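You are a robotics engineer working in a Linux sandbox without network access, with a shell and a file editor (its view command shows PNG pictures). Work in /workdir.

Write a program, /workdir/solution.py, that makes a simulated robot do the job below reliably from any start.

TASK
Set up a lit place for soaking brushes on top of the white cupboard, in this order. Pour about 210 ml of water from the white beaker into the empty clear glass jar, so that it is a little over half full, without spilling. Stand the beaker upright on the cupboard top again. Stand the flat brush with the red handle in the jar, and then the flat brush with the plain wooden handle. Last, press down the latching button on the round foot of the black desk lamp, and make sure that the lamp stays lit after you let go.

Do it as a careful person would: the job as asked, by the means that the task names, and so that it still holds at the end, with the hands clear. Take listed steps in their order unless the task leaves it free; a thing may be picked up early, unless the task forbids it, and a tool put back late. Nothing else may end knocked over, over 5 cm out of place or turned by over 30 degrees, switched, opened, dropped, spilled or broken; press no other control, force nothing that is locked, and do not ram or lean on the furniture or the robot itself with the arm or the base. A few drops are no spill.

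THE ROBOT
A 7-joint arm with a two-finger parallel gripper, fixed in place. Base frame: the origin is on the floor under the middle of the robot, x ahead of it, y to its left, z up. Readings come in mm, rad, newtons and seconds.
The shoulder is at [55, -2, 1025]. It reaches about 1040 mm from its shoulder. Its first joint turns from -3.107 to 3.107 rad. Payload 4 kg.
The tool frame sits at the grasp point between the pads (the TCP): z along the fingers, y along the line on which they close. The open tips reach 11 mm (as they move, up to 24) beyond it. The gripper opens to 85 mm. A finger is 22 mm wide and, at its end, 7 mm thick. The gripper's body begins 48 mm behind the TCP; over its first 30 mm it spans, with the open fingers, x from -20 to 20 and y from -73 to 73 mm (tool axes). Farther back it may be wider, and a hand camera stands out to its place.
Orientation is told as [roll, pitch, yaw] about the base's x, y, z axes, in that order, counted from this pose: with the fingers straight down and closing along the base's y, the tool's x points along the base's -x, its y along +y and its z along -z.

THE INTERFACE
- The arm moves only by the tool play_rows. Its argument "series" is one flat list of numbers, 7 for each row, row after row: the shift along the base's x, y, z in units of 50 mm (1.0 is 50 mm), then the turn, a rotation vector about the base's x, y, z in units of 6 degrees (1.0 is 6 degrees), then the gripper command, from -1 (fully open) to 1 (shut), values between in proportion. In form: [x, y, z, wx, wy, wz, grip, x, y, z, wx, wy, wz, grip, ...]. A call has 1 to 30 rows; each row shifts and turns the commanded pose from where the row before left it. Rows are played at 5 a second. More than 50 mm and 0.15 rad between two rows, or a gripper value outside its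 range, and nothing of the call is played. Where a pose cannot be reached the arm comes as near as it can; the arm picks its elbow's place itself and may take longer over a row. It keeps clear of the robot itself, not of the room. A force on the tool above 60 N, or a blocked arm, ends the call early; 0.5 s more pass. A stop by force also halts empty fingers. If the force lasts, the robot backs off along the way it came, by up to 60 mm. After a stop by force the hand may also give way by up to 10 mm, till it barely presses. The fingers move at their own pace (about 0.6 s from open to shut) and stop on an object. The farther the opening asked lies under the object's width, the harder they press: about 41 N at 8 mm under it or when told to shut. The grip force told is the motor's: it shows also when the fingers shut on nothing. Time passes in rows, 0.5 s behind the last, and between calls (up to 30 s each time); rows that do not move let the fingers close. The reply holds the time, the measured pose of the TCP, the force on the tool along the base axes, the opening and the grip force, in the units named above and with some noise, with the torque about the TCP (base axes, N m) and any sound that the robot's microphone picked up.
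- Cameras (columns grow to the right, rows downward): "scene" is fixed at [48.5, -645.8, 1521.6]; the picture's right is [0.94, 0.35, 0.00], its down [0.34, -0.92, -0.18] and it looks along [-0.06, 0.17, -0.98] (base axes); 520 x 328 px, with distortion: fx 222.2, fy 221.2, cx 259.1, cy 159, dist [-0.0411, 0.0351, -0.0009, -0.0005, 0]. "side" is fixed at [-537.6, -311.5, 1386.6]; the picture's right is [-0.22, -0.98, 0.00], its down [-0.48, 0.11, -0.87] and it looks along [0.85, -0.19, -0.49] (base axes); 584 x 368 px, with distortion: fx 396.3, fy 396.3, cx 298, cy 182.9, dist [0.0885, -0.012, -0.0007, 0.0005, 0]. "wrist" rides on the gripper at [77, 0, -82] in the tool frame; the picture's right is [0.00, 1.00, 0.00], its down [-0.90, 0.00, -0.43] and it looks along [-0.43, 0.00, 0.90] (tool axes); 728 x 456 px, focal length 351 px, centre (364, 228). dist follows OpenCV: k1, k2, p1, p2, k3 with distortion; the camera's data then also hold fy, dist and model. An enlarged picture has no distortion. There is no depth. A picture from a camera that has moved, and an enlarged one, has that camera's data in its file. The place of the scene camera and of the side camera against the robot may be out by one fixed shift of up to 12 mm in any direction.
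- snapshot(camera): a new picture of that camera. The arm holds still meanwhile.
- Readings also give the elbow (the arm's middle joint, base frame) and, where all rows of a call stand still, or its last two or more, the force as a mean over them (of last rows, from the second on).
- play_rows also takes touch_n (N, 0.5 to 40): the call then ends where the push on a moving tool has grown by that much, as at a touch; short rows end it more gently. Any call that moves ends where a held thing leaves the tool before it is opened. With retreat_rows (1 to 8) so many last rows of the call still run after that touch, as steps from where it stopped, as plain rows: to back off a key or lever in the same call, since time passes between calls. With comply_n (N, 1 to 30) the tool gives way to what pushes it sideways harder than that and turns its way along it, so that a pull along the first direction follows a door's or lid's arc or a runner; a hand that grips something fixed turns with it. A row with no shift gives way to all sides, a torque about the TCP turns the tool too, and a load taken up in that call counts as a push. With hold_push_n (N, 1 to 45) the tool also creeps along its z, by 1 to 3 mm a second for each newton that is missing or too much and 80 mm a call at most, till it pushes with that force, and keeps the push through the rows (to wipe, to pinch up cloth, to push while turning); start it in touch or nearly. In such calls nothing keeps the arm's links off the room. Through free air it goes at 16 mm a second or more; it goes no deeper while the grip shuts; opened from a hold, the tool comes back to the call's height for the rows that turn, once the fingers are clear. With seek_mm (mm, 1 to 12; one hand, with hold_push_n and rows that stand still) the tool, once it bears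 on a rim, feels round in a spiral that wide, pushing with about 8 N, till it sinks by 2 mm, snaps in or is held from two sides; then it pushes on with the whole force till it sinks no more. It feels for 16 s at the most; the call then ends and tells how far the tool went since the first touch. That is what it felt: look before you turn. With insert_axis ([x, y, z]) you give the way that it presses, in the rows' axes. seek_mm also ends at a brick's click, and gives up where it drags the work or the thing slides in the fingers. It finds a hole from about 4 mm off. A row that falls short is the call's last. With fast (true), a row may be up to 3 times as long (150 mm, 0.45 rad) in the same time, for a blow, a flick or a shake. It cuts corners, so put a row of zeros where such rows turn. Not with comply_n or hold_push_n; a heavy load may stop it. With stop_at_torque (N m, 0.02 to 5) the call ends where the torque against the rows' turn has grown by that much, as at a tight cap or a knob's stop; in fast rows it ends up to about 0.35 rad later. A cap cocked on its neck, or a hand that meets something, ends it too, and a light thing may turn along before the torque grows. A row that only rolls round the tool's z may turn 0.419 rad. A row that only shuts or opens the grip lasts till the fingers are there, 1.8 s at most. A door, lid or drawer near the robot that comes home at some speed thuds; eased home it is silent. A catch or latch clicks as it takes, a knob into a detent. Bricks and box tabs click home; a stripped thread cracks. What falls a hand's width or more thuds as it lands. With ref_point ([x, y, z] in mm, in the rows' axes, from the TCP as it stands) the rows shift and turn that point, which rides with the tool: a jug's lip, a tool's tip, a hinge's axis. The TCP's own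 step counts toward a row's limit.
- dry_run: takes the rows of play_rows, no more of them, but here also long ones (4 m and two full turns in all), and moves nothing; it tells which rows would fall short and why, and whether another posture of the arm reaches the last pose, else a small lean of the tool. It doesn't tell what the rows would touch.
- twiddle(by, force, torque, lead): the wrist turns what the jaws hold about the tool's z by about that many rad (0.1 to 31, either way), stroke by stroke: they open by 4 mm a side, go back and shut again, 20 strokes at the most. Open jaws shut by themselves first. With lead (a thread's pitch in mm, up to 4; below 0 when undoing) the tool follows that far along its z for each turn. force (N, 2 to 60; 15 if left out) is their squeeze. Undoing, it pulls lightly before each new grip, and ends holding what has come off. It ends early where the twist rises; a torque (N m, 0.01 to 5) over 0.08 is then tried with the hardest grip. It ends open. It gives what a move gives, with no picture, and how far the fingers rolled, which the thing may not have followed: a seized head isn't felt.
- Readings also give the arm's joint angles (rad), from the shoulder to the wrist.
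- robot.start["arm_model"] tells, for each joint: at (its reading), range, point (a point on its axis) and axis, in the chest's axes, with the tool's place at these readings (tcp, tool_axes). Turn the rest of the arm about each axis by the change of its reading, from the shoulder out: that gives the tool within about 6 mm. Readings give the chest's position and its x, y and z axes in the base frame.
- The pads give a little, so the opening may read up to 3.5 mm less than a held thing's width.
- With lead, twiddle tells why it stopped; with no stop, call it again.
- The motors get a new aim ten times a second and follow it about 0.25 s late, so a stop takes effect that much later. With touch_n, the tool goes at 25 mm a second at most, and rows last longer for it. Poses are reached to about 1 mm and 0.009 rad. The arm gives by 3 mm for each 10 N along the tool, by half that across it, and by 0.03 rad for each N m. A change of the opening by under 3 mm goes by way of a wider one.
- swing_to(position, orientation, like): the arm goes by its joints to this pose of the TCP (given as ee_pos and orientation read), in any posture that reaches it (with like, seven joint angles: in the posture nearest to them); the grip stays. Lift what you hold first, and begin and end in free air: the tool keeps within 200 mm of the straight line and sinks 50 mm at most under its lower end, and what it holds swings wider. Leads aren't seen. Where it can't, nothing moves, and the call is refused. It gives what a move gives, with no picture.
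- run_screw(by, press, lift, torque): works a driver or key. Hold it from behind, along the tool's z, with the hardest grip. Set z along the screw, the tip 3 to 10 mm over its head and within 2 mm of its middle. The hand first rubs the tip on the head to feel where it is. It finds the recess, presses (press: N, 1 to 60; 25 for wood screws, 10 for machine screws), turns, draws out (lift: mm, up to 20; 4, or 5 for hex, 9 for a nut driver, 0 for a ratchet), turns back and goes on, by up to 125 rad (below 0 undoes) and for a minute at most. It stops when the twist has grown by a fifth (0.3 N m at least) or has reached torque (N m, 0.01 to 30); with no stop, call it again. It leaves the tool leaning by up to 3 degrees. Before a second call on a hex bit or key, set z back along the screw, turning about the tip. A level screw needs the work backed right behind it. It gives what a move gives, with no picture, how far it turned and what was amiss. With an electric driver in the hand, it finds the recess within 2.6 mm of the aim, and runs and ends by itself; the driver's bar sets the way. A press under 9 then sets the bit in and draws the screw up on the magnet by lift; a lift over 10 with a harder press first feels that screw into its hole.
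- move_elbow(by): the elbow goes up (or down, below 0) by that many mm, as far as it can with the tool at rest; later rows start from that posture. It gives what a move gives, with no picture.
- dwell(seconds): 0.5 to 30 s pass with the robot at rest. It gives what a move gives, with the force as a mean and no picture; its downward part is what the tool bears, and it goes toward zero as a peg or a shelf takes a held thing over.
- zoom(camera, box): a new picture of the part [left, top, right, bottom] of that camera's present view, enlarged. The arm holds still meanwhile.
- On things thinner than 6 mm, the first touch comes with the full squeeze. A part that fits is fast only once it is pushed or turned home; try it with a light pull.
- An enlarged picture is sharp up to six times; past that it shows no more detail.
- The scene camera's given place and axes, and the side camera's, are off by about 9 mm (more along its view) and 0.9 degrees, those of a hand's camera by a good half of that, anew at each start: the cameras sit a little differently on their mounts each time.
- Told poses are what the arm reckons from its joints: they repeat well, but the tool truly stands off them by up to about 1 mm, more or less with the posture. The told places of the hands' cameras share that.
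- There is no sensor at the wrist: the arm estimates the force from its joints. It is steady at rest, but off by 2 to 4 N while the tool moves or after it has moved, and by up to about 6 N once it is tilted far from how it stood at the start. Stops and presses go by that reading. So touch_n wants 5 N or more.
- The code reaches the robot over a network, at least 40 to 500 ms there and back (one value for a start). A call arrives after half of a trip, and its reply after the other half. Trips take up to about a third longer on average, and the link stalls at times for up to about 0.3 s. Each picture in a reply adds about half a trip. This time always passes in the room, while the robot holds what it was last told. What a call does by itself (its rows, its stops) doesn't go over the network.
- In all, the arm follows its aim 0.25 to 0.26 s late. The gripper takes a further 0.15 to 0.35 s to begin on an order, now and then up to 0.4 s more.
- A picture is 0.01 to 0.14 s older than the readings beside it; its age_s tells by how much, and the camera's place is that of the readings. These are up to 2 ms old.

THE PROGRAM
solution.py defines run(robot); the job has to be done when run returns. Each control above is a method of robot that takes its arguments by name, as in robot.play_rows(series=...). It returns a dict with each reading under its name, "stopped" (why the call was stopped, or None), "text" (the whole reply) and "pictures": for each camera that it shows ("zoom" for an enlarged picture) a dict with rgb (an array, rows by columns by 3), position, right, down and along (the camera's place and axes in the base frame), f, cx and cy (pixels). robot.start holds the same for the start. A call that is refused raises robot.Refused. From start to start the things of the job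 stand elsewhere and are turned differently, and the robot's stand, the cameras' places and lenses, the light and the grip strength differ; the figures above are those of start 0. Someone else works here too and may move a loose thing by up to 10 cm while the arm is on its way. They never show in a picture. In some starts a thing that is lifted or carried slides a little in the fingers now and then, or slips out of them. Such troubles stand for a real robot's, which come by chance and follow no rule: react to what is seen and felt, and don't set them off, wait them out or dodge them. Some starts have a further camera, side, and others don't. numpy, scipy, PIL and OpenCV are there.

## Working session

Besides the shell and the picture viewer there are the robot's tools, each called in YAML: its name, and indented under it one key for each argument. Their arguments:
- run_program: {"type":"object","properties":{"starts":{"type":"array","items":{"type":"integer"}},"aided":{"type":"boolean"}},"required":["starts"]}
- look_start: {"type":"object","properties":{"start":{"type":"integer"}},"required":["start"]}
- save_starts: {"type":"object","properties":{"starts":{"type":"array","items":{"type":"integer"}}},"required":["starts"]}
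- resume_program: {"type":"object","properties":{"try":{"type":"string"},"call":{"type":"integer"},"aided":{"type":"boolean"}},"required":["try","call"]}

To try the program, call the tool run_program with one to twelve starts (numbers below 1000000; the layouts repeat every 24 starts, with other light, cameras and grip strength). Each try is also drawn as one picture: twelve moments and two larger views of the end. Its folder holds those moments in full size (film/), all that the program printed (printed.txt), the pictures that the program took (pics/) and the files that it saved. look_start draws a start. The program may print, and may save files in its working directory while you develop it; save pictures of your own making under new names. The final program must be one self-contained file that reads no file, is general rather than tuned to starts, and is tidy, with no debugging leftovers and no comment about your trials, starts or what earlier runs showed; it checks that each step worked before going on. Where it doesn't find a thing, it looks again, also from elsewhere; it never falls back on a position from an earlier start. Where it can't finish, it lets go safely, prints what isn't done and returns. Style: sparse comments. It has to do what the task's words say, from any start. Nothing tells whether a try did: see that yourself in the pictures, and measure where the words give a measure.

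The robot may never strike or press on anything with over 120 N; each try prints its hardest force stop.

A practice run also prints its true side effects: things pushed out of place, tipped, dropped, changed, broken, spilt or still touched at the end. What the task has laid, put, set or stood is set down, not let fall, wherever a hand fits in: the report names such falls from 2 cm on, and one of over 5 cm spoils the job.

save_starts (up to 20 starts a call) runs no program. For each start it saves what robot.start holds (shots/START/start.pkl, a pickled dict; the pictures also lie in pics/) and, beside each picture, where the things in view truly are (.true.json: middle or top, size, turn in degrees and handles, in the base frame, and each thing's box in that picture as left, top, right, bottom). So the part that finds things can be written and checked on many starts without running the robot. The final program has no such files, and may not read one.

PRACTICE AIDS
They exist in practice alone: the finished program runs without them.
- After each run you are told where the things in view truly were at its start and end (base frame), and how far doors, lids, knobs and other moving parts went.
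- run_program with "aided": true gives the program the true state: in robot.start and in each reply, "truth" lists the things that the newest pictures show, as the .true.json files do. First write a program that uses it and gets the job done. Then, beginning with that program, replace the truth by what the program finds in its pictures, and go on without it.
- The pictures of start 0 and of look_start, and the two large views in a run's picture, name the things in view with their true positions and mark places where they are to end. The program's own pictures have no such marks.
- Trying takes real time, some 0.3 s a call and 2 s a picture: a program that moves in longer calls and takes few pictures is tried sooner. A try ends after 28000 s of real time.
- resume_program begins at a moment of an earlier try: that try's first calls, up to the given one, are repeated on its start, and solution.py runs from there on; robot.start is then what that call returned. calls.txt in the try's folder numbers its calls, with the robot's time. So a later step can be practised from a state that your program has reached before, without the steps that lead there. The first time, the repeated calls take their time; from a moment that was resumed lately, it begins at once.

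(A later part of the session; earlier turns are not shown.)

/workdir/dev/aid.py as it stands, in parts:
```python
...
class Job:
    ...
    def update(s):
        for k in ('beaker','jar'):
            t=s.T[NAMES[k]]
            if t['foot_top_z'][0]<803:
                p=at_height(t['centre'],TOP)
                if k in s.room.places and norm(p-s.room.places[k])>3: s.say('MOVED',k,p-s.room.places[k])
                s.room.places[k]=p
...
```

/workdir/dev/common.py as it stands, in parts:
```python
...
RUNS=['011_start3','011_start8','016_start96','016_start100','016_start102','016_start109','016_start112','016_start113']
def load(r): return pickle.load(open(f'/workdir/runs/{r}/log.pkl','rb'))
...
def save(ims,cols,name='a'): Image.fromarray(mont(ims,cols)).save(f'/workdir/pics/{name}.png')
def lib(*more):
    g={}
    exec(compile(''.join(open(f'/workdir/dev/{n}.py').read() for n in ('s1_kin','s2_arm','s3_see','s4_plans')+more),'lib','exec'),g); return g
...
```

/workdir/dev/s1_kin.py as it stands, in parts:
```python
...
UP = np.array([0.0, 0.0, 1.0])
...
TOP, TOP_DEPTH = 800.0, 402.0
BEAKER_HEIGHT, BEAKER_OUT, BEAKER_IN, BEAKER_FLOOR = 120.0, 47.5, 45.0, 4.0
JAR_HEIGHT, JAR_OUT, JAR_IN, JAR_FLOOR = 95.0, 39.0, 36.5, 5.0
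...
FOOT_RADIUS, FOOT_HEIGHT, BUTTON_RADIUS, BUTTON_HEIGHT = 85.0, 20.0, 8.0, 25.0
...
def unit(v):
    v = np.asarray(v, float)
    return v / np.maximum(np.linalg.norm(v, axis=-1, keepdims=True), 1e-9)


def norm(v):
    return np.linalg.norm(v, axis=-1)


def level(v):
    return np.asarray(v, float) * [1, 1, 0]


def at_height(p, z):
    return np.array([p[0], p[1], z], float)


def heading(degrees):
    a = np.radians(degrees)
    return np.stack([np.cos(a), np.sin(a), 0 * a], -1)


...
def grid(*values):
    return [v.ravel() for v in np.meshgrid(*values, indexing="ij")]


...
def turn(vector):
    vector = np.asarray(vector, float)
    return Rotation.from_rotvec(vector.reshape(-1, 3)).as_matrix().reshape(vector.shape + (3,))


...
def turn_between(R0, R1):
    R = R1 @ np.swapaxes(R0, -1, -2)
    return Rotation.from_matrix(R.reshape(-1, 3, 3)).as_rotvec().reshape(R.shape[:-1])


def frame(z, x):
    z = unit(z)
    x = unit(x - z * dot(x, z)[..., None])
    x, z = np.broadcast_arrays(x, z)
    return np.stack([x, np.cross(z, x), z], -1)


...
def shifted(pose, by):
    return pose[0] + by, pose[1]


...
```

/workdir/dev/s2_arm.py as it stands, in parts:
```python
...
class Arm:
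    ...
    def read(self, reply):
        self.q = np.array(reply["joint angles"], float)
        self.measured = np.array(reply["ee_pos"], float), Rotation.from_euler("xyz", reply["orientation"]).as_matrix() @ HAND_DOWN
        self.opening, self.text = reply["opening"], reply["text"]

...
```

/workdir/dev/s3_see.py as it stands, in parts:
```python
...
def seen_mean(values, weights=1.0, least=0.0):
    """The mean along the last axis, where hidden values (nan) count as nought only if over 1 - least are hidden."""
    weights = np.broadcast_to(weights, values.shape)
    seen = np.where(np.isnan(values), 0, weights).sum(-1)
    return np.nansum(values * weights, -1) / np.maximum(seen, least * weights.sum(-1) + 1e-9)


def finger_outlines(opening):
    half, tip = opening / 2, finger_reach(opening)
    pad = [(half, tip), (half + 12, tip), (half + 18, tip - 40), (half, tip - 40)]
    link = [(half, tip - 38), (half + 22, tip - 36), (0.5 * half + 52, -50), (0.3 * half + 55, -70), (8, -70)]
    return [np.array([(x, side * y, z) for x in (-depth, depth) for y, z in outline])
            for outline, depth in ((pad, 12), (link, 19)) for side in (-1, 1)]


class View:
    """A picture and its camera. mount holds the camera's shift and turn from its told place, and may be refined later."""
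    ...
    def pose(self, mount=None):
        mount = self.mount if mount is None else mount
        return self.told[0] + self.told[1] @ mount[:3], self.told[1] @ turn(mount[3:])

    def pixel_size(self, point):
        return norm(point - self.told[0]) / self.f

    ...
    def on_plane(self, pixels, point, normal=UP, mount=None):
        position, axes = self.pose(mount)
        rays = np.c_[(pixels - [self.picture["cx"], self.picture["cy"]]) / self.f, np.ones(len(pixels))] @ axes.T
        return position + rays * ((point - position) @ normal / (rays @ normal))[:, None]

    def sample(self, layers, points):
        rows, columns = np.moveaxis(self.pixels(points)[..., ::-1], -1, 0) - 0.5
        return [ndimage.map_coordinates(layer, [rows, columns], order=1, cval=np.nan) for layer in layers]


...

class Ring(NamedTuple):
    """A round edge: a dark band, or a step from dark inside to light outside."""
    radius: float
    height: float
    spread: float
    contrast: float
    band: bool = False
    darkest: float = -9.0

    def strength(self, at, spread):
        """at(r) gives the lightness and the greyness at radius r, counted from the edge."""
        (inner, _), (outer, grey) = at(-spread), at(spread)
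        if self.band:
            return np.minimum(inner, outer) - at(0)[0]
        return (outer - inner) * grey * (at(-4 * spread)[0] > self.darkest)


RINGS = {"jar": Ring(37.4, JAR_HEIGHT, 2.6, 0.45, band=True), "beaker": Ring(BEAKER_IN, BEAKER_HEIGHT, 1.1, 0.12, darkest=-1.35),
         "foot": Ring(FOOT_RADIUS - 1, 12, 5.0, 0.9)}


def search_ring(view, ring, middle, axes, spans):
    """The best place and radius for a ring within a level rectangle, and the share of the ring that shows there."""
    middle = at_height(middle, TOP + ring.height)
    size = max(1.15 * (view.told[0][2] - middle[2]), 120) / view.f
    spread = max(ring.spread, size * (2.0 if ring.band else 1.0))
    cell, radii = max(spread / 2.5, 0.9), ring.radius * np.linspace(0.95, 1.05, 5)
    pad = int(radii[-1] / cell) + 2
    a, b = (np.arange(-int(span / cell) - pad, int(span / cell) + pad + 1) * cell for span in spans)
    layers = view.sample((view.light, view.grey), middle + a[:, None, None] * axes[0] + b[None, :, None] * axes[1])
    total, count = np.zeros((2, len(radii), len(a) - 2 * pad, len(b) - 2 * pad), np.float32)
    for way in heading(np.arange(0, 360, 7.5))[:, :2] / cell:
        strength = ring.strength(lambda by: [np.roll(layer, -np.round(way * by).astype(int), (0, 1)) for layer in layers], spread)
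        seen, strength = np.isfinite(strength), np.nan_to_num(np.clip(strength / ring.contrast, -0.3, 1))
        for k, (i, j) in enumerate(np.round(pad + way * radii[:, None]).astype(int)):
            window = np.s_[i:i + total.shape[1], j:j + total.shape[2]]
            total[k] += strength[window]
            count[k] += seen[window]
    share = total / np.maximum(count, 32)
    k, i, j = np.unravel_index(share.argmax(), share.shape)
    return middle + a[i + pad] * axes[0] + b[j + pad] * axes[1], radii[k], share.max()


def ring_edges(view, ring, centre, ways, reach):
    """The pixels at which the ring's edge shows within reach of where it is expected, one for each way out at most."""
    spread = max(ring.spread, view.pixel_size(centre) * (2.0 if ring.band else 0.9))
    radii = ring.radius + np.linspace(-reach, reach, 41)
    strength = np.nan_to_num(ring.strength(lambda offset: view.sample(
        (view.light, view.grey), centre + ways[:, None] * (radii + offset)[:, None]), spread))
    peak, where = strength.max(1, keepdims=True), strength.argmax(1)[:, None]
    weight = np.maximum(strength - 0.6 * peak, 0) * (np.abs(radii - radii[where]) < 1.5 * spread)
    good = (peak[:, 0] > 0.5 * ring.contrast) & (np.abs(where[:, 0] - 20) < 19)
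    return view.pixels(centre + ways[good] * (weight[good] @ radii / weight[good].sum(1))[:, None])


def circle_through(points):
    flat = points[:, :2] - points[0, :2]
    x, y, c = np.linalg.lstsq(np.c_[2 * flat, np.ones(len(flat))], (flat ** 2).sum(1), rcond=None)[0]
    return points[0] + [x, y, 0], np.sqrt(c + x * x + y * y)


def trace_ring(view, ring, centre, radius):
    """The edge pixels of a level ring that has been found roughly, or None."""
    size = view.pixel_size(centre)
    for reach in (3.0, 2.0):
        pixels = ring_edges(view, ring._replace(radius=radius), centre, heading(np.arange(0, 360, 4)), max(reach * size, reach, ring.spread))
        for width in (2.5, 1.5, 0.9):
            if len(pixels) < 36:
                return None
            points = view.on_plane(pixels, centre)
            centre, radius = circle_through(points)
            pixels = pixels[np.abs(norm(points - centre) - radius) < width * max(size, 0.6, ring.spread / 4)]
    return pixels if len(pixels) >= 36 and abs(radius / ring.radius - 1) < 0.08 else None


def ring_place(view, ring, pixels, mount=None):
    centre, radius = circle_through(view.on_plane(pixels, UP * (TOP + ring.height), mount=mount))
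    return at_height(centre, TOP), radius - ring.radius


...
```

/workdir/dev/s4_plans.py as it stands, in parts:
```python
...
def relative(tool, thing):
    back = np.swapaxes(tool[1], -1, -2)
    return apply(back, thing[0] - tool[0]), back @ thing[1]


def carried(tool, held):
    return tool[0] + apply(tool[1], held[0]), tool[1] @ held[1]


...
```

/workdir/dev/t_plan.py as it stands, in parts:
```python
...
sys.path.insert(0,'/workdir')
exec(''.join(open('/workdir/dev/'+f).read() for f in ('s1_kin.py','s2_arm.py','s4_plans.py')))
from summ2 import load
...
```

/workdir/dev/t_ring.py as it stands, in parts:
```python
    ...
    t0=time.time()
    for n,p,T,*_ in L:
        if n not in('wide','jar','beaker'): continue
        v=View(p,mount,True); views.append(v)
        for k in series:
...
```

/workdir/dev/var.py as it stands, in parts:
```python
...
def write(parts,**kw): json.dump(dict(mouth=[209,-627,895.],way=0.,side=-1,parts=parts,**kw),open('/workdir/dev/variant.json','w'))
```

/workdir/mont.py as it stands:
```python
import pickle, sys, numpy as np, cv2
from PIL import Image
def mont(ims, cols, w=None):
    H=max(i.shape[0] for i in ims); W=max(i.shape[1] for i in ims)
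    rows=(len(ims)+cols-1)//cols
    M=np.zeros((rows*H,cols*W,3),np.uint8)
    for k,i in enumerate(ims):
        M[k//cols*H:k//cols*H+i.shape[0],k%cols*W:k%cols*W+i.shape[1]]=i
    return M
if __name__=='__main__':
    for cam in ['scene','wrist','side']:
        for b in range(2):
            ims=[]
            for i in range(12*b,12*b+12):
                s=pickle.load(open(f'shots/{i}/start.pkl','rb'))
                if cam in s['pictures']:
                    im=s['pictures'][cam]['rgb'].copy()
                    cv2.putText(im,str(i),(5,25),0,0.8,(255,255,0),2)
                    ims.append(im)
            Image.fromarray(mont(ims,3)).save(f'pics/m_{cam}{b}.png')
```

View /workdir/pics/a.png

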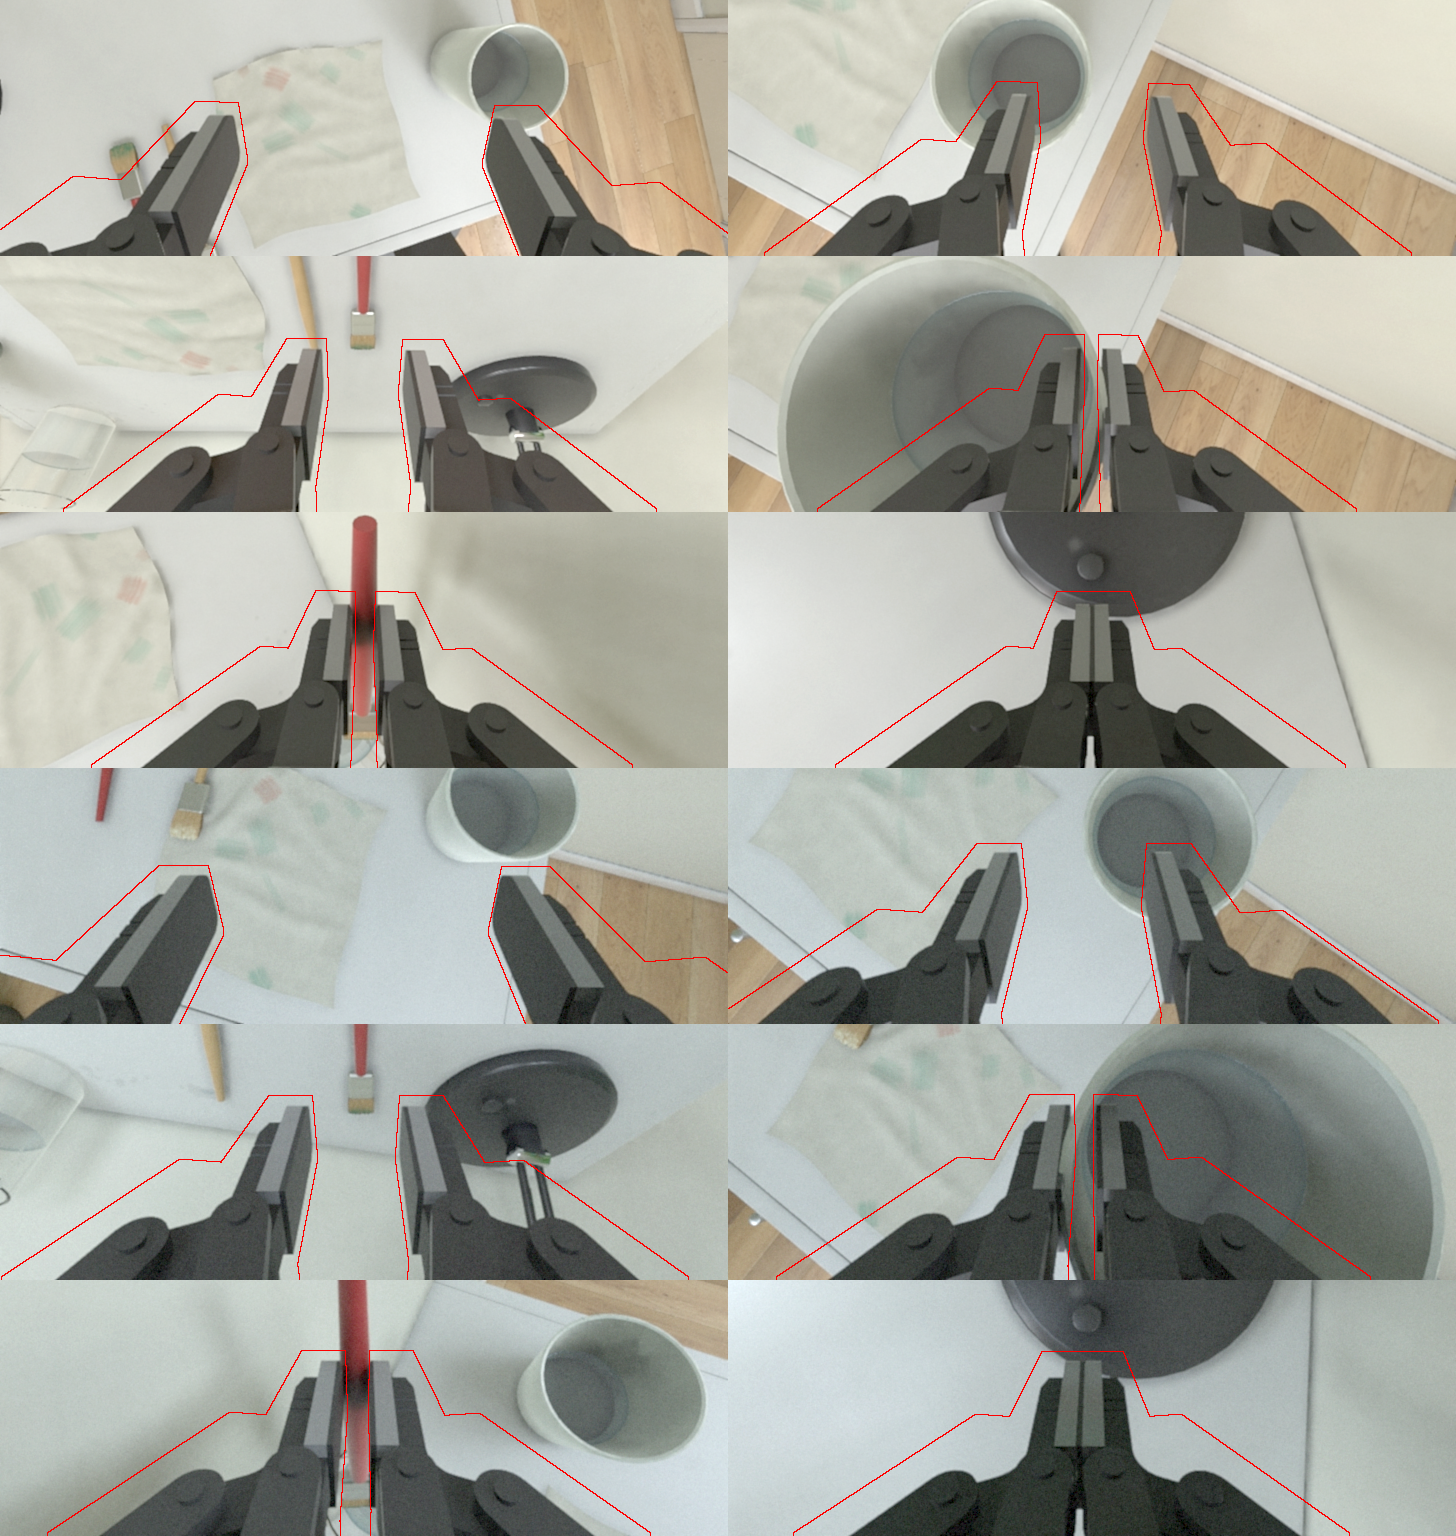

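```bash
cd /workdir/dev && python - <<'E'
s=open('s3_see.py').read()
s=s.replace('''    pad = [(half, tip), (half + 12, tip), (half + 18, tip - 40), (half, tip - 40)]
    link = [(half, tip - 38), (half + 22, tip - 36), (0.5 * half + 52, -50), (0.3 * half + 55, -70), (8, -70)]''','''    pad = [(half, tip - 1), (half + 10, tip - 1), (half + 17, tip - 40), (half, tip - 40)]
    link = [(half, tip - 42), (half + 18, tip - 42), (0.5 * half + 48, -54), (0.3 * half + 55, -70), (8, -70)]''').replace('((pad, 12), (link, 19))','((pad, 11), (link, 18))')
s+='''

def beaker_radius(height):
    return BEAKER_IN - BEAKER_TAPER * (BEAKER_HEIGHT - height)


def water_level(view, name, place):
    """The height of the water's bluish edge on the inner wall, as seen through the mouth, or None."""
    rim = RINGS[name].height
    heights = np.arange(8, rim - 2, 0.25)
    radii = beaker_radius(heights) if name == "beaker" else np.full(len(heights), JAR_IN)
    wall = place + UP * heights[:, None, None] + heading(np.arange(0, 360, 4)) * radii[:, None, None]
    camera = view.pose()[0]
    mouth = wall + (camera - wall) * ((TOP + rim - wall[..., 2]) / (camera[2] - wall[..., 2]))[..., None]
    red = np.where(norm(level(mouth - place)) < radii[-1] - 2, view.sample([view.red], wall)[0], np.nan)
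    step = red[16:] - red[:-16]
    rise = seen_mean(np.clip(step, -0.02, 0.06), least=0.2) + 0.1 * seen_mean(np.clip(step, -0.15, 0.15), least=0.2)
    best = rise.argmax()
    near = slice(max(best - 16, 0), best + 17)
    weight = np.maximum(rise[near] - 0.6 * rise[best], 0)
    return weight @ heights[8:-8][near] / weight.sum() if rise[best] > 0.018 else None


def beaker_in_hand(view, tool, held):
    """The pose in the tool's axes at which the held beaker's rim shows, or None."""
    ring, (rim, axes) = RINGS["beaker"]._replace(spread=0.7, contrast=0.06, darkest=-9), carried(tool, held)
    pinch, ways = rim - axes @ [46, 0, 8], heading(np.arange(-130, 131, 5))

    def posed(x):
        R = axes @ turn(np.radians(x[..., 3:] @ np.eye(3)[:2])) @ axes.T
        return pinch + x[..., :3] @ axes.T + R @ (rim - pinch), R @ axes

    doubt = np.array([1.0, 4.0, 4.0, 8.0, 2.5])
    x = np.stack(grid([0], np.arange(-6, 7, 1.5), np.arange(-12, 5.0), np.arange(-18, 19, 1.5), (-3, 0, 3)), 1)
    centres, R = posed(x)
    out = ways[::2] @ R.swapaxes(1, 2)
    strength = ring.strength(lambda by: view.sample((view.light, view.grey), centres[:, None] + out * (ring.radius + by)), ring.spread)
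    x = x[np.argmax(seen_mean(np.clip(strength / 0.1, -0.3, 1), least=0.6) - 0.012 * ((x / doubt) ** 2).sum(1))]
    for reach in (1.8, 1.2):
        centre, R = posed(x)
        pixels = ring_edges(view, ring, centre, ways @ R.T, reach)
        if len(pixels) < 18:
            return None

        def errors(x):
            centre, R = posed(x)
            return np.r_[(norm(view.on_plane(pixels, centre, R[:, 2]) - centre) - ring.radius) / 0.25, x / doubt]

        fit = least_squares(errors, x, loss="soft_l1")
        x = fit.x
    return relative(tool, posed(x)) if (np.abs(fit.fun[:-5]) < 2).sum() >= 16 else None
'''
open('s3_see.py','w').write(s)
s=open('s1_kin.py').read()
s=s.replace('BEAKER_HEIGHT, BEAKER_OUT, BEAKER_IN, BEAKER_FLOOR = 120.0, 47.5, 45.0, 4.0','BEAKER_HEIGHT, BEAKER_OUT, BEAKER_IN, BEAKER_FLOOR, BEAKER_TAPER = 120.0, 47.5, 45.0, 4.0, 0.04')
open('s1_kin.py','w').write(s)
E
cat > t_held.py <<'E'
from common import *
globals().update(lib()); import time
mounts=pickle.load(open('mounts.pkl','rb'))
NAMES={'beaker':'white beaker','jar':'water jar'}
for r in RUNS:
    L=load(r); out=[]
    for n,p,T,tool,op,_ in L:
        if n in('beaker','b_hover','b_entry','b_left','jar','beside','level','back'):
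            k='jar' if n in('level','back','jar','beside') else 'beaker'
            v=View(p,mounts[r],tool,op); ring=RINGS[k]; true=at_height(T[NAMES[k]]['centre'],TOP)
            c,rad,share=search_ring(v,ring,true,np.eye(3),(20,20)); px=trace_ring(v,ring,c,rad)
            if px is None: out.append(f'{n} {share:.2f} NONE'); continue
            c=ring_place(v,ring,px)[0]; z=water_level(v,k,c); out.append(f'{n} {share:.2f} e{norm(c-true):.1f} z{z or 0:.1f}')
    print(r,' | '.join(out))
    held=None; out=[]
    for n,p,T,tool,op,_ in L:
        if n=='b_entry': bk=at_height(T['white beaker']['centre'],920)
        if n in('b_low','b_lift','beside','ready','after','back','b_down'):
            if held is None:
                grip=shifted(tool,-25*UP); lip=unit(level(bk-grip[0])); lip=tool[1][:,1]*np.sign(tool[1][:,1]@lip); held=relative(grip,(at_height(grip[0]+46*lip,920),frame(UP,lip))); h0=held
            t=time.time(); h=beaker_in_hand(View(p,mounts[r],tool,op),tool,h0); t=time.time()-t
            if h is None: out.append(n+' NONE'); continue
            w=carried(tool,h); tt=T['white beaker']
            out.append(f"{n} {(w[1].T@(w[0]-60*w[1][:,2]-tt['centre'])).round(1)} {np.degrees(np.arccos(w[1][2,2])):.1f}/{tt.get('tilt')} r{np.degrees(h0[1].T@turn_between(h0[1],h[1]))[:2].round(1)}")
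    print('    ',' | '.join(out),f'{t:.1f}s')
E
python t_held.py
```

```text
011_start3 jar 0.92 e0.9 z0.0 | jar 0.98 e1.3 z0.0 | beaker 0.95 e1.7 z68.3 | beaker 0.91 e1.7 z70.6 | b_hover 0.94 e2.5 z69.6 | b_entry 0.96 e2.3 z70.4 | beside 0.90 e1.0 z0.0 | back 0.99 e1.6 z60.4 | b_left 0.94 e2.1 z0.0 | level 0.86 e2.3 z60.1 | level 0.83 e2.6 z61.3
     b_low [ 2.4  1.3 -0.9] 2.5/2 r[0.2 2.5] | b_lift [ 2.8  0.7 -0.5] 1.9/2 r[0.1 2.2] | beside [ 0.9 -1.1  1.9] 3.5/1 r[-2.3  0.2] | ready [ 3.4  0.8 -0.1] 43.1/43 r[0.9 2.5] | after [ 3.4 -0.1  0.4] 61.1/61 r[0.3 2.4] | back [ 1.1 -1.3  2.1] 3.5/1 r[-2.6 -0.2] | b_down [ 2.3  0.9 -0.4] 0.4/1 r[-0.1  2.5] 0.1s
011_start8 jar 0.84 e0.8 z0.0 | jar 0.90 e0.8 z0.0 | beaker 0.98 e1.0 z67.6 | beaker 0.99 e0.8 z70.3 | b_hover 0.91 e0.6 z69.3 | b_entry 0.86 e0.3 z69.7 | beside 0.82 e1.3 z0.0 | back 0.78 e1.6 z58.4 | b_left 0.96 e1.2 z0.0 | level 0.88 e0.5 z58.5 | level 0.77 e1.4 z59.8
     b_low [ 1.8  0.3 -0.3] 2.7/3 r[1.  2.5] | b_lift [ 1.6  0.6 -1.5] 2.4/3 r[1.  2.2] | beside [ 1.4  1.2 -1.2] 1.4/1 r[1.3 2. ] | ready [ 1.2 -0.3 -0.9] 42.6/43 r[0.1 1.9] | after [ 1.7  0.1 -1. ] 59.7/60 r[0.4 1.8] | back [ 1.3  0.9 -2.3] 1.4/1 r[1.3 1.9] | b_down [ 1.3  0.6 -1.5] 1.5/1 r[1.7 2.2] 0.2s
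016_start96 jar 0.95 e0.1 z0.0 | jar 0.95 e0.4 z0.0 | beaker 0.99 e0.3 z67.9 | beaker 1.00 e0.1 z70.2 | b_hover 0.90 e0.6 z70.2 | b_entry 0.96 e0.7 z69.8 | beside 0.86 e0.3 z0.0 | back 0.77 e0.7 z58.9 | b_left 0.93 e0.8 z28.8 | level 0.86 e1.0 z57.4 | level 0.90 e1.5 z58.8
     b_low [ 2.3 -0.8 -1.6] 2.5/3 r[-0.6  2.4] | b_lift [ 2.1 -0.3 -1.1] 2.4/3 r[-0.6  2.5] | beside [ 1.7 -0.  -1.4] 0.6/1 r[-0.8  2.6] | ready [ 2.1 -0.5 -2.1] 44.3/43 r[-1.   3.7] | after [ 2.  -0.6 -0.6] 60.1/60 r[0.2 2.8] | back [ 1.4  0.1 -2.3] 0.5/1 r[-0.6  2. ] | b_down [ 2.3 -0.1 -1. ] 0.2/1 r[0.1 2.3] 0.1s
016_start100 jar 0.99 e0.3 z0.0 | jar 0.89 e0.7 z0.0 | beaker 0.96 e0.9 z68.0 | beaker 0.98 e0.4 z69.6 | b_hover 0.93 e1.2 z69.6 | b_entry 0.93 e0.8 z69.1 | beside 0.76 e0.5 z0.0 | back 0.69 e0.6 z58.6 | b_left 0.94 e1.2 z0.0 | level 0.86 e1.4 z58.0 | level 0.78 e1.6 z58.8
     b_low [ 0.5  1.3 -2.7] 2.3/3 r[0.8 2.2] | b_lift [ 1.   1.5 -1.8] 2.7/3 r[0.3 2.8] | beside [ 1.   1.3 -2.3] 0.9/1 r[0.8 2.5] | ready [ 0.8  0.2 -1.2] 43.4/44 r[-0.9  2.5] | after [ 2.4  0.8 -2.1] 59.6/60 r[0.7 2. ] | back [ 2.   1.3 -2.3] 0.7/1 r[0.4 1.6] | b_down [ 0.5  0.9 -2.3] 0.2/1 r[0.2 2.1] 0.1s
016_start102 jar 0.96 e0.9 z0.0 | jar 0.94 e0.6 z0.0 | beaker 0.97 e1.8 z68.1 | beaker 0.91 e1.6 z70.6 | b_hover 0.91 e2.0 z69.6 | b_entry 0.89 e2.2 z71.0 | beside 0.98 e1.0 z0.0 | back 0.87 e1.0 z55.6 | b_left 0.94 e2.0 z0.0 | level 0.83 e0.9 z54.8 | level 0.85 e0.9 z56.3
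     b_low [ 2.8  2.2 -2.8] 2.6/3 r[1.  2.4] | b_lift [ 2.7  2.3 -2.2] 2.0/3 r[0.4 2.2] | beside [ 4.1 -0.1  1.2] 3.2/2 r[ 0.2 -0.7] | ready [0.6 1.3 3.2] 43.5/43 r[2.1 2.8] | after [-2.3  0.9  5.5] 61.1/59 r[1.1 4.3] | back [4.1 1.1 0.8] 3.3/2 r[ 0.8 -0.8] | b_down [ 2.6  2.1 -1.7] 0.4/2 r[-0.2  2.4] 0.1s
016_start109 jar 0.99 e0.9 z0.0 | jar 0.93 e0.7 z17.5 | beaker 0.98 e1.8 z68.0 | beaker 0.93 e1.4 z70.6 | b_hover 0.99 e1.3 z67.9 | b_entry 0.93 e1.6 z68.6 | beside 0.95 e1.7 z0.0 | back 0.87 e1.7 z55.9 | b_left 1.00 e1.1 z0.0 | level 0.87 e1.0 z55.5 | level 0.71 e1.0 z56.9
     b_low [ 2.6 -0.9 -2.3] 1.8/3 r[-0.5  1.7] | b_lift [-2.3  2.5  1.6] 5.5/3 r[2.5 5. ] | beside [ 2.5 -1.  -0.8] 0.3/1 r[0.  2.1] | ready [ 2.9 -0.4  0.3] 43.0/43 r[0.4 2.1] | after [ 3.4 -0.1  1.1] 58.8/59 r[0.6 1.9] | back [ 3.1 -0.9 -0.8] 0.3/0 r[0.1 2. ] | b_down [ 3.  -0.6 -1.8] 0.8/1 r[-0.3  1.6] 0.1s
016_start112 jar 1.00 e1.0 z0.0 | jar 0.92 e1.1 z0.0 | beaker 0.96 e0.6 z67.9 | beaker 0.94 e0.6 z70.3 | b_hover 1.00 e1.1 z68.7 | b_entry 0.94 e1.0 z68.8 | beside 0.97 e1.4 z0.0 | back 0.96 e1.5 z54.5 | b_left 0.99 e1.3 z0.0 | level 0.98 e1.3 z54.0 | level 0.85 e1.0 z55.3
     b_low [ 1.4  1.8 -1.8] 2.5/3 r[0.6 2.5] | b_lift [ 2.6  1.8 -2.1] 2.8/3 r[1.2 2.6] | beside [1.3 0.2 1. ] 2.6/1 r[-1.1 -0.1] | ready [ 2.6  1.5 -2. ] 42.8/43 r[0.8 2.2] | after [ 2.1  0.9 -2.1] 58.3/59 r[0. 2.] | back [ 3.   1.2 -2.3] 1.2/1 r[1.3 1.5] | b_down [ 2.4  2.3 -2.5] 0.6/1 r[0.9 2.4] 0.2s
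016_start113 jar 0.93 e1.3 z0.0 | jar 0.92 e1.4 z0.0 | beaker 0.97 e0.5 z68.2 | beaker 0.99 e0.7 z70.1 | b_hover 0.91 e0.5 z70.0 | b_entry 0.85 NONE | beside 0.95 e1.3 z0.0 | back 0.89 e1.1 z53.3 | b_left 0.93 e0.4 z0.0 | level 0.92 e1.3 z53.3 | level 0.78 e0.9 z54.5
     b_low [ 0.6  0.8 -1.1] 1.8/2 r[0.  1.8] | b_lift [ 1.2  0.3 -1.3] 2.4/3 r[-1.   2.1] | beside [ 1.3 -0.2 -2.5] 0.9/1 r[-1.3  1.9] | ready [ 0.8 -0.6 -2. ] 43.8/43 r[-0.9  2.9] | after [-0.9  1.  -0.2] 59.0/59 r[0.9 2.3] | back [ 1.8 -0.9 -2.1] 1.6/1 r[-1.7  1.7] | b_down [ 2.   0.5 -2.2] 0.6/1 r[-0.6  1.3] 0.1s
```

```bash
cd /workdir/dev && cat > t_held2.py <<'E'
from common import *
globals().update(lib()); import time
mounts=pickle.load(open('mounts.pkl','rb')); ims=[]
for r in ('011_start3','016_start102','016_start109','016_start112'):
    L=load(r); held=None
    for n,p,T,tool,op,_ in L:
        if n=='b_entry': bk=at_height(T['white beaker']['centre'],920)
        if n in('b_low','b_lift','beside','ready'):
            if held is None:
                grip=shifted(tool,-25*UP); lip=unit(level(bk-grip[0])); lip=tool[1][:,1]*np.sign(tool[1][:,1]@lip); held=relative(grip,(at_height(grip[0]+46*lip,920),frame(UP,lip)))
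                held=beaker_in_hand(View(p,mounts[r],tool,op),tool,held)
            v=View(p,mounts[r],tool,op); c,R=carried(tool,held)
            P=c+(heading(np.arange(-150,150,.7))@R.T)[None]*np.arange(38,54,.1)[:,None,None]
            uv=(v.pixels(P)-.5).astype(np.float32); im=cv2.remap(p['rgb'],uv[...,0],uv[...,1],cv2.INTER_LINEAR)
            im=np.clip(im*(220/np.percentile(im,97)),0,255).astype(np.uint8); im[70,::12]=im[95,::12]=(255,0,0); ims.append(im)
save(ims,4)
E
python t_held2.py
```

```text
(no output)
```

View /workdir/pics/a.png

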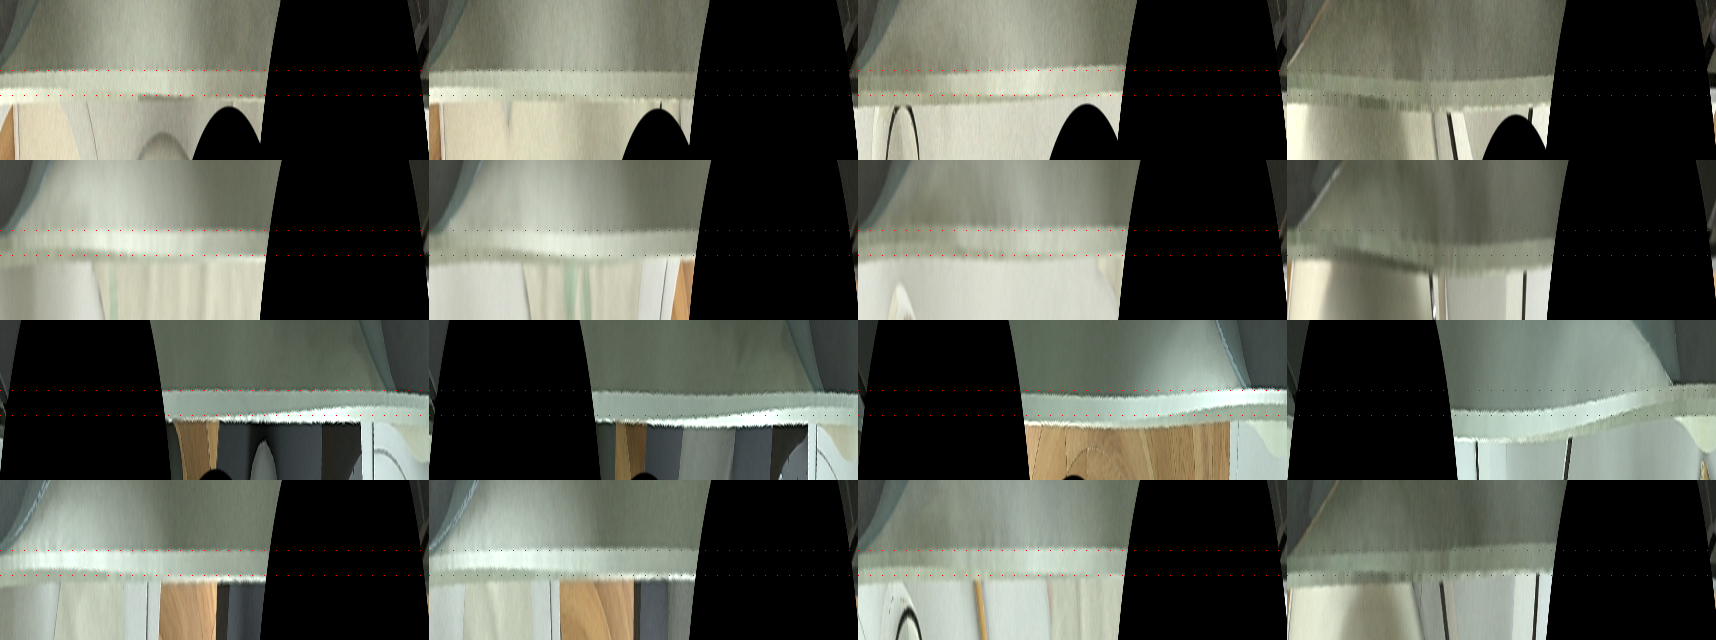

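```bash
cd /workdir/dev && python - <<'E'
s=open('s3_see.py').read()
a=s.index('class Ring('); b=s.index('def search_ring')
s=s[:a]+'''class Ring(NamedTuple):
    """A round feature: a dark "band", a "step" from dark inside to white outside, or an "edge" of either sense."""
    kind: str
    radius: float
    height: float
    spread: float
    contrast: float
    darkest: float = -9.0

    def widened(self, pixel_size):
        return self._replace(spread=max(self.spread, pixel_size * (2.0 if self.kind == "band" else 1.0)))

    def strength(self, at):
        """at(r) gives the lightness and the greyness r mm outside the feature."""
        (inner, _), (outer, grey) = at(-self.spread), at(self.spread)
        if self.kind == "band":
            return (np.minimum(inner, outer) - at(0)[0]) / self.contrast
        if self.kind == "edge":
            return np.abs(outer - inner) / self.contrast
        return (outer - inner) * grey * (at(-4 * self.spread)[0] > self.darkest) / self.contrast

    def strength_along(self, view, centre, ways, radius):
        return self.strength(lambda by: view.sample((view.light, view.grey), centre + ways * (radius + by)))


RINGS = {"jar": Ring("band", 37.4, JAR_HEIGHT, 2.6, 0.45), "foot": Ring("step", FOOT_RADIUS - 1, 12, 5.0, 0.9),
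         "beaker": Ring("step", BEAKER_IN, BEAKER_HEIGHT, 1.1, 0.12, darkest=-1.35)}
HELD_RIM = Ring("step", BEAKER_IN, BEAKER_HEIGHT, 0.6, 0.06), Ring("edge", BEAKER_OUT + 0.5, BEAKER_HEIGHT, 0.6, 0.08)


'''+s[b:]
s=s.replace('''    size = max(1.15 * (view.told[0][2] - middle[2]), 120) / view.f
    spread = max(ring.spread, size * (2.0 if ring.band else 1.0))
    cell, radii = max(spread / 2.5, 0.9), ring.radius * np.linspace(0.95, 1.05, 5)''','''    ring = ring.widened(max(1.15 * (view.told[0][2] - middle[2]), 120) / view.f)
    cell, radii = ring.spread / (1.25 if ring.spread < 2 else 2.5), ring.radius * np.linspace(0.95, 1.05, 5)''')
s=s.replace('''(0, 1)) for layer in layers], spread)
        seen, strength = np.isfinite(strength), np.nan_to_num(np.clip(strength / ring.contrast, -0.3, 1))''','''(0, 1)) for layer in layers])
        seen, strength = np.isfinite(strength), np.nan_to_num(np.clip(strength, -0.3, 1))''')
a=s.index('    spread = max(ring.spread, view.pixel_size(centre)'); b=s.index('def circle_through')
s=s[:a]+'''    ring, radii = ring.widened(0.9 * view.pixel_size(centre)), ring.radius + np.linspace(-reach, reach, 41)
    strength = np.nan_to_num(ring.strength_along(view, centre, ways[:, None], radii[:, None]))
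    peak, where = strength.max(1, keepdims=True), strength.argmax(1)[:, None]
    weight = np.maximum(strength - 0.6 * peak, 0) * (np.abs(radii - radii[where]) < 1.5 * ring.spread)
    good = (peak[:, 0] > 0.5) & (np.abs(where[:, 0] - 20) < 19)
    return view.pixels(centre + ways[good] * (weight[good] @ radii / weight[good].sum(1))[:, None])


'''+s[b:]
s=s.replace('''    for reach in (3.0, 2.0):
        pixels = ring_edges(view, ring._replace(radius=radius), centre, heading(np.arange(0, 360, 4)), max(reach * size, reach, ring.spread))''','''    for reach in (2.2, 1.6):
        pixels = ring_edges(view, ring._replace(radius=radius), centre, heading(np.arange(0, 360, 4)), max(reach * size, reach, ring.spread))''')
s=s.replace('''radii = beaker_radius(heights) if name == "beaker" else np.full(len(heights), JAR_IN)''','''radii = (beaker_radius(heights) if name == "beaker" else np.full(len(heights), JAR_IN)) - 0.4''')
a=s.index('def beaker_in_hand')
s=s[:a]+'''def beaker_in_hand(view, tool, held):
    """The pose in the tool's axes at which the held beaker's rim shows near the expected one, or None."""
    rim, axes = carried(tool, held)
    pinch, ways = rim - axes @ [46, 0, 8], heading(np.arange(-140, 141, 4))

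    def posed(x):
        R = axes @ turn(np.radians(x[..., 3:] @ np.eye(3)[:2])) @ axes.T
        return pinch + x[..., :3] @ axes.T + R @ (rim - pinch), R @ axes

    def errors(x):
        centre, R = posed(x)
        return np.concatenate([(norm(view.on_plane(pixels, centre, R[:, 2]) - centre) - ring.radius) / 0.4
                               for ring, pixels in zip(HELD_RIM, edges)] + [x / doubt])

    doubt = np.array([0.7, 2.5, 2.5, 4.0, 1.2])
    x = np.stack(grid([0], np.arange(-6, 7, 1.5), np.arange(-12, 4, 0.75), np.arange(-18, 19, 1.5), (-2, 0, 2)), 1)
    centres, R = posed(x)
    shares = [seen_mean(np.clip(ring.strength_along(view, centres[:, None], ways[::2] @ R.swapaxes(1, 2), ring.radius), -0.3, 1), least=0.5)
              for ring in HELD_RIM]
    x = x[np.argmax(sum(shares) - 0.1 * np.log1p(((x / doubt) ** 2).sum(1)))]
    for _ in range(2):
        centre, R = posed(x)
        edges = [ring_edges(view, ring, centre, ways @ R.T, 1.1) for ring in HELD_RIM]
        fit = least_squares(errors, x, loss="soft_l1")
        x = fit.x
    return relative(tool, posed(x)) if (np.abs(fit.fun[:-5]) < 1).sum() >= 40 else None
'''
open('s3_see.py','w').write(s)
E
sed -i 's/View(p,mount,True)/View(p,mount,tool,op)/; s/for n,p,T,\*_ in L/for n,p,T,tool,op,_ in L/' t_ring.py; python t_ring.py | grep mount; python t_held.py
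```

```text
   mount [2.06 3.12 6.14] [0.24 0.21 0.38] front 201.4 0.04
   mount [1.12 5.3  3.85] [ 0.3  -0.34 -0.08] front 202.4 0.04
   mount [-3.37  6.66  2.27] [ 0.39 -0.18 -0.16] front 201.2 -0.19
   mount [ 0.53  6.46 -4.79] [-0.33 -0.27  0.32] front 200.5 -0.09
   mount [-1.21 -6.28 -3.92] [ 0.31  0.35 -0.74] front 202.3 0.08
   mount [ 0.02 -0.46  5.53] [-0.02  0.18 -0.62] front 200.9 0.04
   mount [-0.96 -2.28 -0.9 ] [ 0.16 -0.33 -0.07] front 202.0 -0.13
   mount [ 2.59 -1.5  10.18] [ 0.01 -0.   -0.06] front 201.0 -0.09
011_start3 jar 0.92 e0.9 z0.0 | jar 0.98 e1.3 z0.0 | beaker 0.94 e1.7 z70.0 | beaker 0.91 e1.7 z71.4 | b_hover 0.94 e2.5 z70.8 | b_entry 0.94 e2.3 z71.1 | beside 0.90 e1.0 z0.0 | back 0.99 e1.6 z61.3 | b_left 0.95 e2.1 z0.0 | level 0.86 e2.3 z61.0 | level 0.83 e2.6 z61.8
     b_low [ 5.   2.1 -3.5] 3.4/2 r[2.4 2.3] | b_lift [ 3.3  1.  -1.3] 2.9/2 r[0.9 3.1] | beside [ 3.2  0.6 -0.9] 0.6/1 r[0.9 1.8] | ready [2.3 0.4 0.9] 43.1/43 r[-0.2  2.5] | after [ 4.1  0.5 -0.6] 61.8/61 r[1.4 3.1] | back [ 2.7  0.4 -0.2] 0.3/1 r[0.2 2.2] | b_down [ 5.1  2.  -3.4] 2.9/1 r[2.8 2.6] 0.3s
011_start8 jar 0.85 e0.8 z0.0 | jar 0.90 e0.8 z0.0 | beaker 0.97 e1.0 z69.3 | beaker 0.99 e0.8 z71.1 | b_hover 0.91 e0.6 z70.5 | b_entry 0.85 e0.3 z70.3 | beside 0.82 e1.3 z0.0 | back 0.78 e1.6 z59.3 | b_left 0.95 e1.3 z29.0 | level 0.87 e0.5 z59.5 | level 0.77 e1.4 z60.2
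     b_low [ 5.4  1.1 -3.9] 4.1/3 r[3.7 1.7] | b_lift [ 3.6  1.3 -3.5] 3.0/3 r[2.9 1. ] | beside [ 1.   0.5 -0.9] 0.4/1 r[0.2 2.2] | ready [ 2.   0.4 -2.1] 44.0/43 r[1.5 3.3] | after [ 0.6  0.8 -0.4] 61.2/60 r[1.1 3.2] | back [-0.1 -0.  -0.9] 0.6/1 r[-0.7  2.1] | b_down [ 4.4  1.  -4.6] 3.6/1 r[3.7 1. ] 0.3s
016_start96 jar 0.95 e0.1 z0.0 | jar 0.95 e0.4 z0.0 | beaker 0.98 e0.3 z69.5 | beaker 1.00 e0.1 z70.9 | b_hover 0.91 e0.6 z71.3 | b_entry 0.95 e0.7 z70.8 | beside 0.86 e0.3 z0.0 | back 0.77 e0.8 z59.7 | b_left 0.94 e0.8 z29.9 | level 0.86 e1.0 z58.3 | level 0.90 e1.5 z59.2
     b_low [ 2.7 -0.9 -2.1] 3.3/3 r[-1.2  3.1] | b_lift [ 2.3 -0.2 -1.4] 2.7/3 r[-0.7  2.8] | beside [ 5.3 -0.3 -4.4] 3.4/1 r[-2.3 -0.3] | ready [ 1.5  0.7 -1.2] 43.1/43 r[1.2 2.4] | after [ 4.2 -0.4 -2.2] 57.7/60 r[-0.1  0.4] | back [ 4.8 -0.2 -5.1] 3.5/1 r[-2.3 -0.9] | b_down [ 2.  -0.3 -1.2] 1.7/1 r[-0.4  4. ] 0.4s
016_start100 jar 0.99 e0.3 z0.0 | jar 0.89 e0.7 z0.0 | beaker 0.96 e0.9 z69.7 | beaker 0.99 e0.4 z70.3 | b_hover 0.93 e1.2 z70.7 | b_entry 0.93 e0.8 z70.1 | beside 0.76 e0.5 z0.0 | back 0.69 e0.6 z59.5 | b_left 0.93 e1.1 z0.0 | level 0.86 e1.4 z58.9 | level 0.78 e1.6 z59.2
     b_low [ 3.6  1.9 -6. ] 3.5/3 r[3.3 1.1] | b_lift [ 2.9  2.5 -3.4] 2.6/3 r[2.4 1.2] | beside [ 1.3  0.9 -2.4] 0.6/1 r[0.3 1.7] | ready [ 1.1  0.3 -1.6] 42.9/44 r[-0.7  2.1] | after [ 1.3  0.9 -1.7] 60.6/60 r[0.8 3. ] | back [ 2.5  1.9 -3.2] 2.2/1 r[1.9 2.9] | b_down [ 3.8  1.7 -6.1] 3.3/1 r[3.3 1.9] 0.3s
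016_start102 jar 0.95 e0.9 z0.0 | jar 0.94 e0.6 z0.0 | beaker 0.97 e1.7 z69.7 | beaker 0.92 e1.6 z71.3 | b_hover 0.91 e2.0 z70.6 | b_entry 0.88 e1.8 z70.6 | beside 0.98 e1.0 z0.0 | back 0.87 e1.0 z56.4 | b_left 0.94 e2.0 z0.0 | level 0.85 e0.8 z55.8 | level 0.85 e0.8 z56.7
     b_low [ 4.7  2.8 -5. ] 2.8/3 r[2.4 1.3] | b_lift [ 4.1  3.  -3.8] 2.2/3 r[1.9 1.1] | beside [ 2.6  0.6 -1.7] 1.6/2 r[-1.7  1.8] | ready [ 1.5  0.5 -1.1] 44.6/43 r[-2.4  4. ] | after [ 1.8  0.1 -1.1] 60.5/59 r[-2.5  3.7] | back [ 2.5  1.2 -1.7] 1.9/2 r[-1.9  1.2] | b_down [ 4.4  2.3 -3.5] 1.6/2 r[0.4 0.5] 0.3s
016_start109 jar 0.99 e0.9 z0.0 | jar 0.93 e0.7 z18.3 | beaker 0.99 e1.7 z69.6 | beaker 0.93 e1.4 z71.4 | b_hover 0.99 e1.2 z69.1 | b_entry 0.93 e1.6 z69.4 | beside 0.95 e1.7 z0.0 | back 0.87 e1.7 z56.9 | b_left 0.99 e1.1 z32.1 | level 0.86 e1.0 z56.6 | level 0.70 e1.0 z57.3
     b_low [ 2.6 -0.6 -2.1] 1.4/3 r[-0.1  1.4] | b_lift [ 1.6 -0.2 -1.6] 1.5/3 r[0.4 1.6] | beside [ 4.  -0.9 -1.9] 1.4/1 r[-0.1  0.9] | ready [ 4.3 -0.5 -0.9] 42.0/43 r[0.2 1. ] | after [ 5.7 -0.4 -0.9] 57.0/59 r[0.1 0.2] | back [ 4.4 -0.5 -1.8] 1.3/0 r[0.4 0.8] | b_down [ 3.9 -0.9 -2.6] 1.1/1 r[-0.8  1.7] 0.3s
016_start112 jar 1.00 e1.0 z0.0 | jar 0.92 e1.1 z16.3 | beaker 0.94 e0.6 z69.5 | beaker 0.94 e0.6 z71.1 | b_hover 1.00 e1.1 z69.9 | b_entry 0.95 e1.1 z69.7 | beside 0.97 e1.4 z0.0 | back 0.96 e1.5 z55.5 | b_left 0.99 e1.3 z0.0 | level 0.98 e1.3 z55.0 | level 0.85 e1.0 z55.7
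     b_low [ 4.3  2.5 -4.3] 2.3/3 r[2.2 0.4] | b_lift [ 4.9  2.  -4. ] 2.0/3 r[1.5 1.4] | beside [ 0.9  1.  -0.1] 1.1/1 r[-0.3  3.2] | ready [ 1.5  1.5 -1.4] 43.6/43 r[0.6 3. ] | after [ 2.4  1.5 -2.6] 58.6/59 r[1.2 2.2] | back [ 2.2  1.4 -2.1] 1.9/1 r[1.3 3.3] | b_down [ 3.8  2.3 -3.5] 0.6/1 r[0.7 1.8] 0.3s
016_start113 jar 0.93 e1.3 z0.0 | jar 0.92 e1.4 z0.0 | beaker 0.97 e0.5 z69.7 | beaker 0.99 e0.7 z70.8 | b_hover 0.91 e0.5 z71.2 | b_entry 0.84 e1.9 z67.7 | beside 0.95 e1.3 z0.0 | back 0.89 e1.1 z54.2 | b_left 0.92 e0.4 z0.0 | level 0.92 e1.3 z54.2 | level 0.79 e0.9 z54.9
     b_low [ 2.2  0.2 -3.1] 3.4/2 r[-1.5  3.1] | b_lift [ 0.   1.5 -0.2] 2.3/3 r[1.1 2. ] | beside [ 6.4 -1.5 -7.3] 5.2/1 r[-5.  -0.2] | ready [-1.2  0.4 -0.2] 43.5/43 r[0.8 2.6] | after [ 3.9  0.6 -4.5] 56.5/59 r[-0.8 -0.2] | back [ 6.3 -2.  -6.3] 5.3/1 r[-4.8 -0.4] | b_down [ 3.7  0.3 -3.8] 2.0/1 r[-1.7  0.4] 0.3s
```

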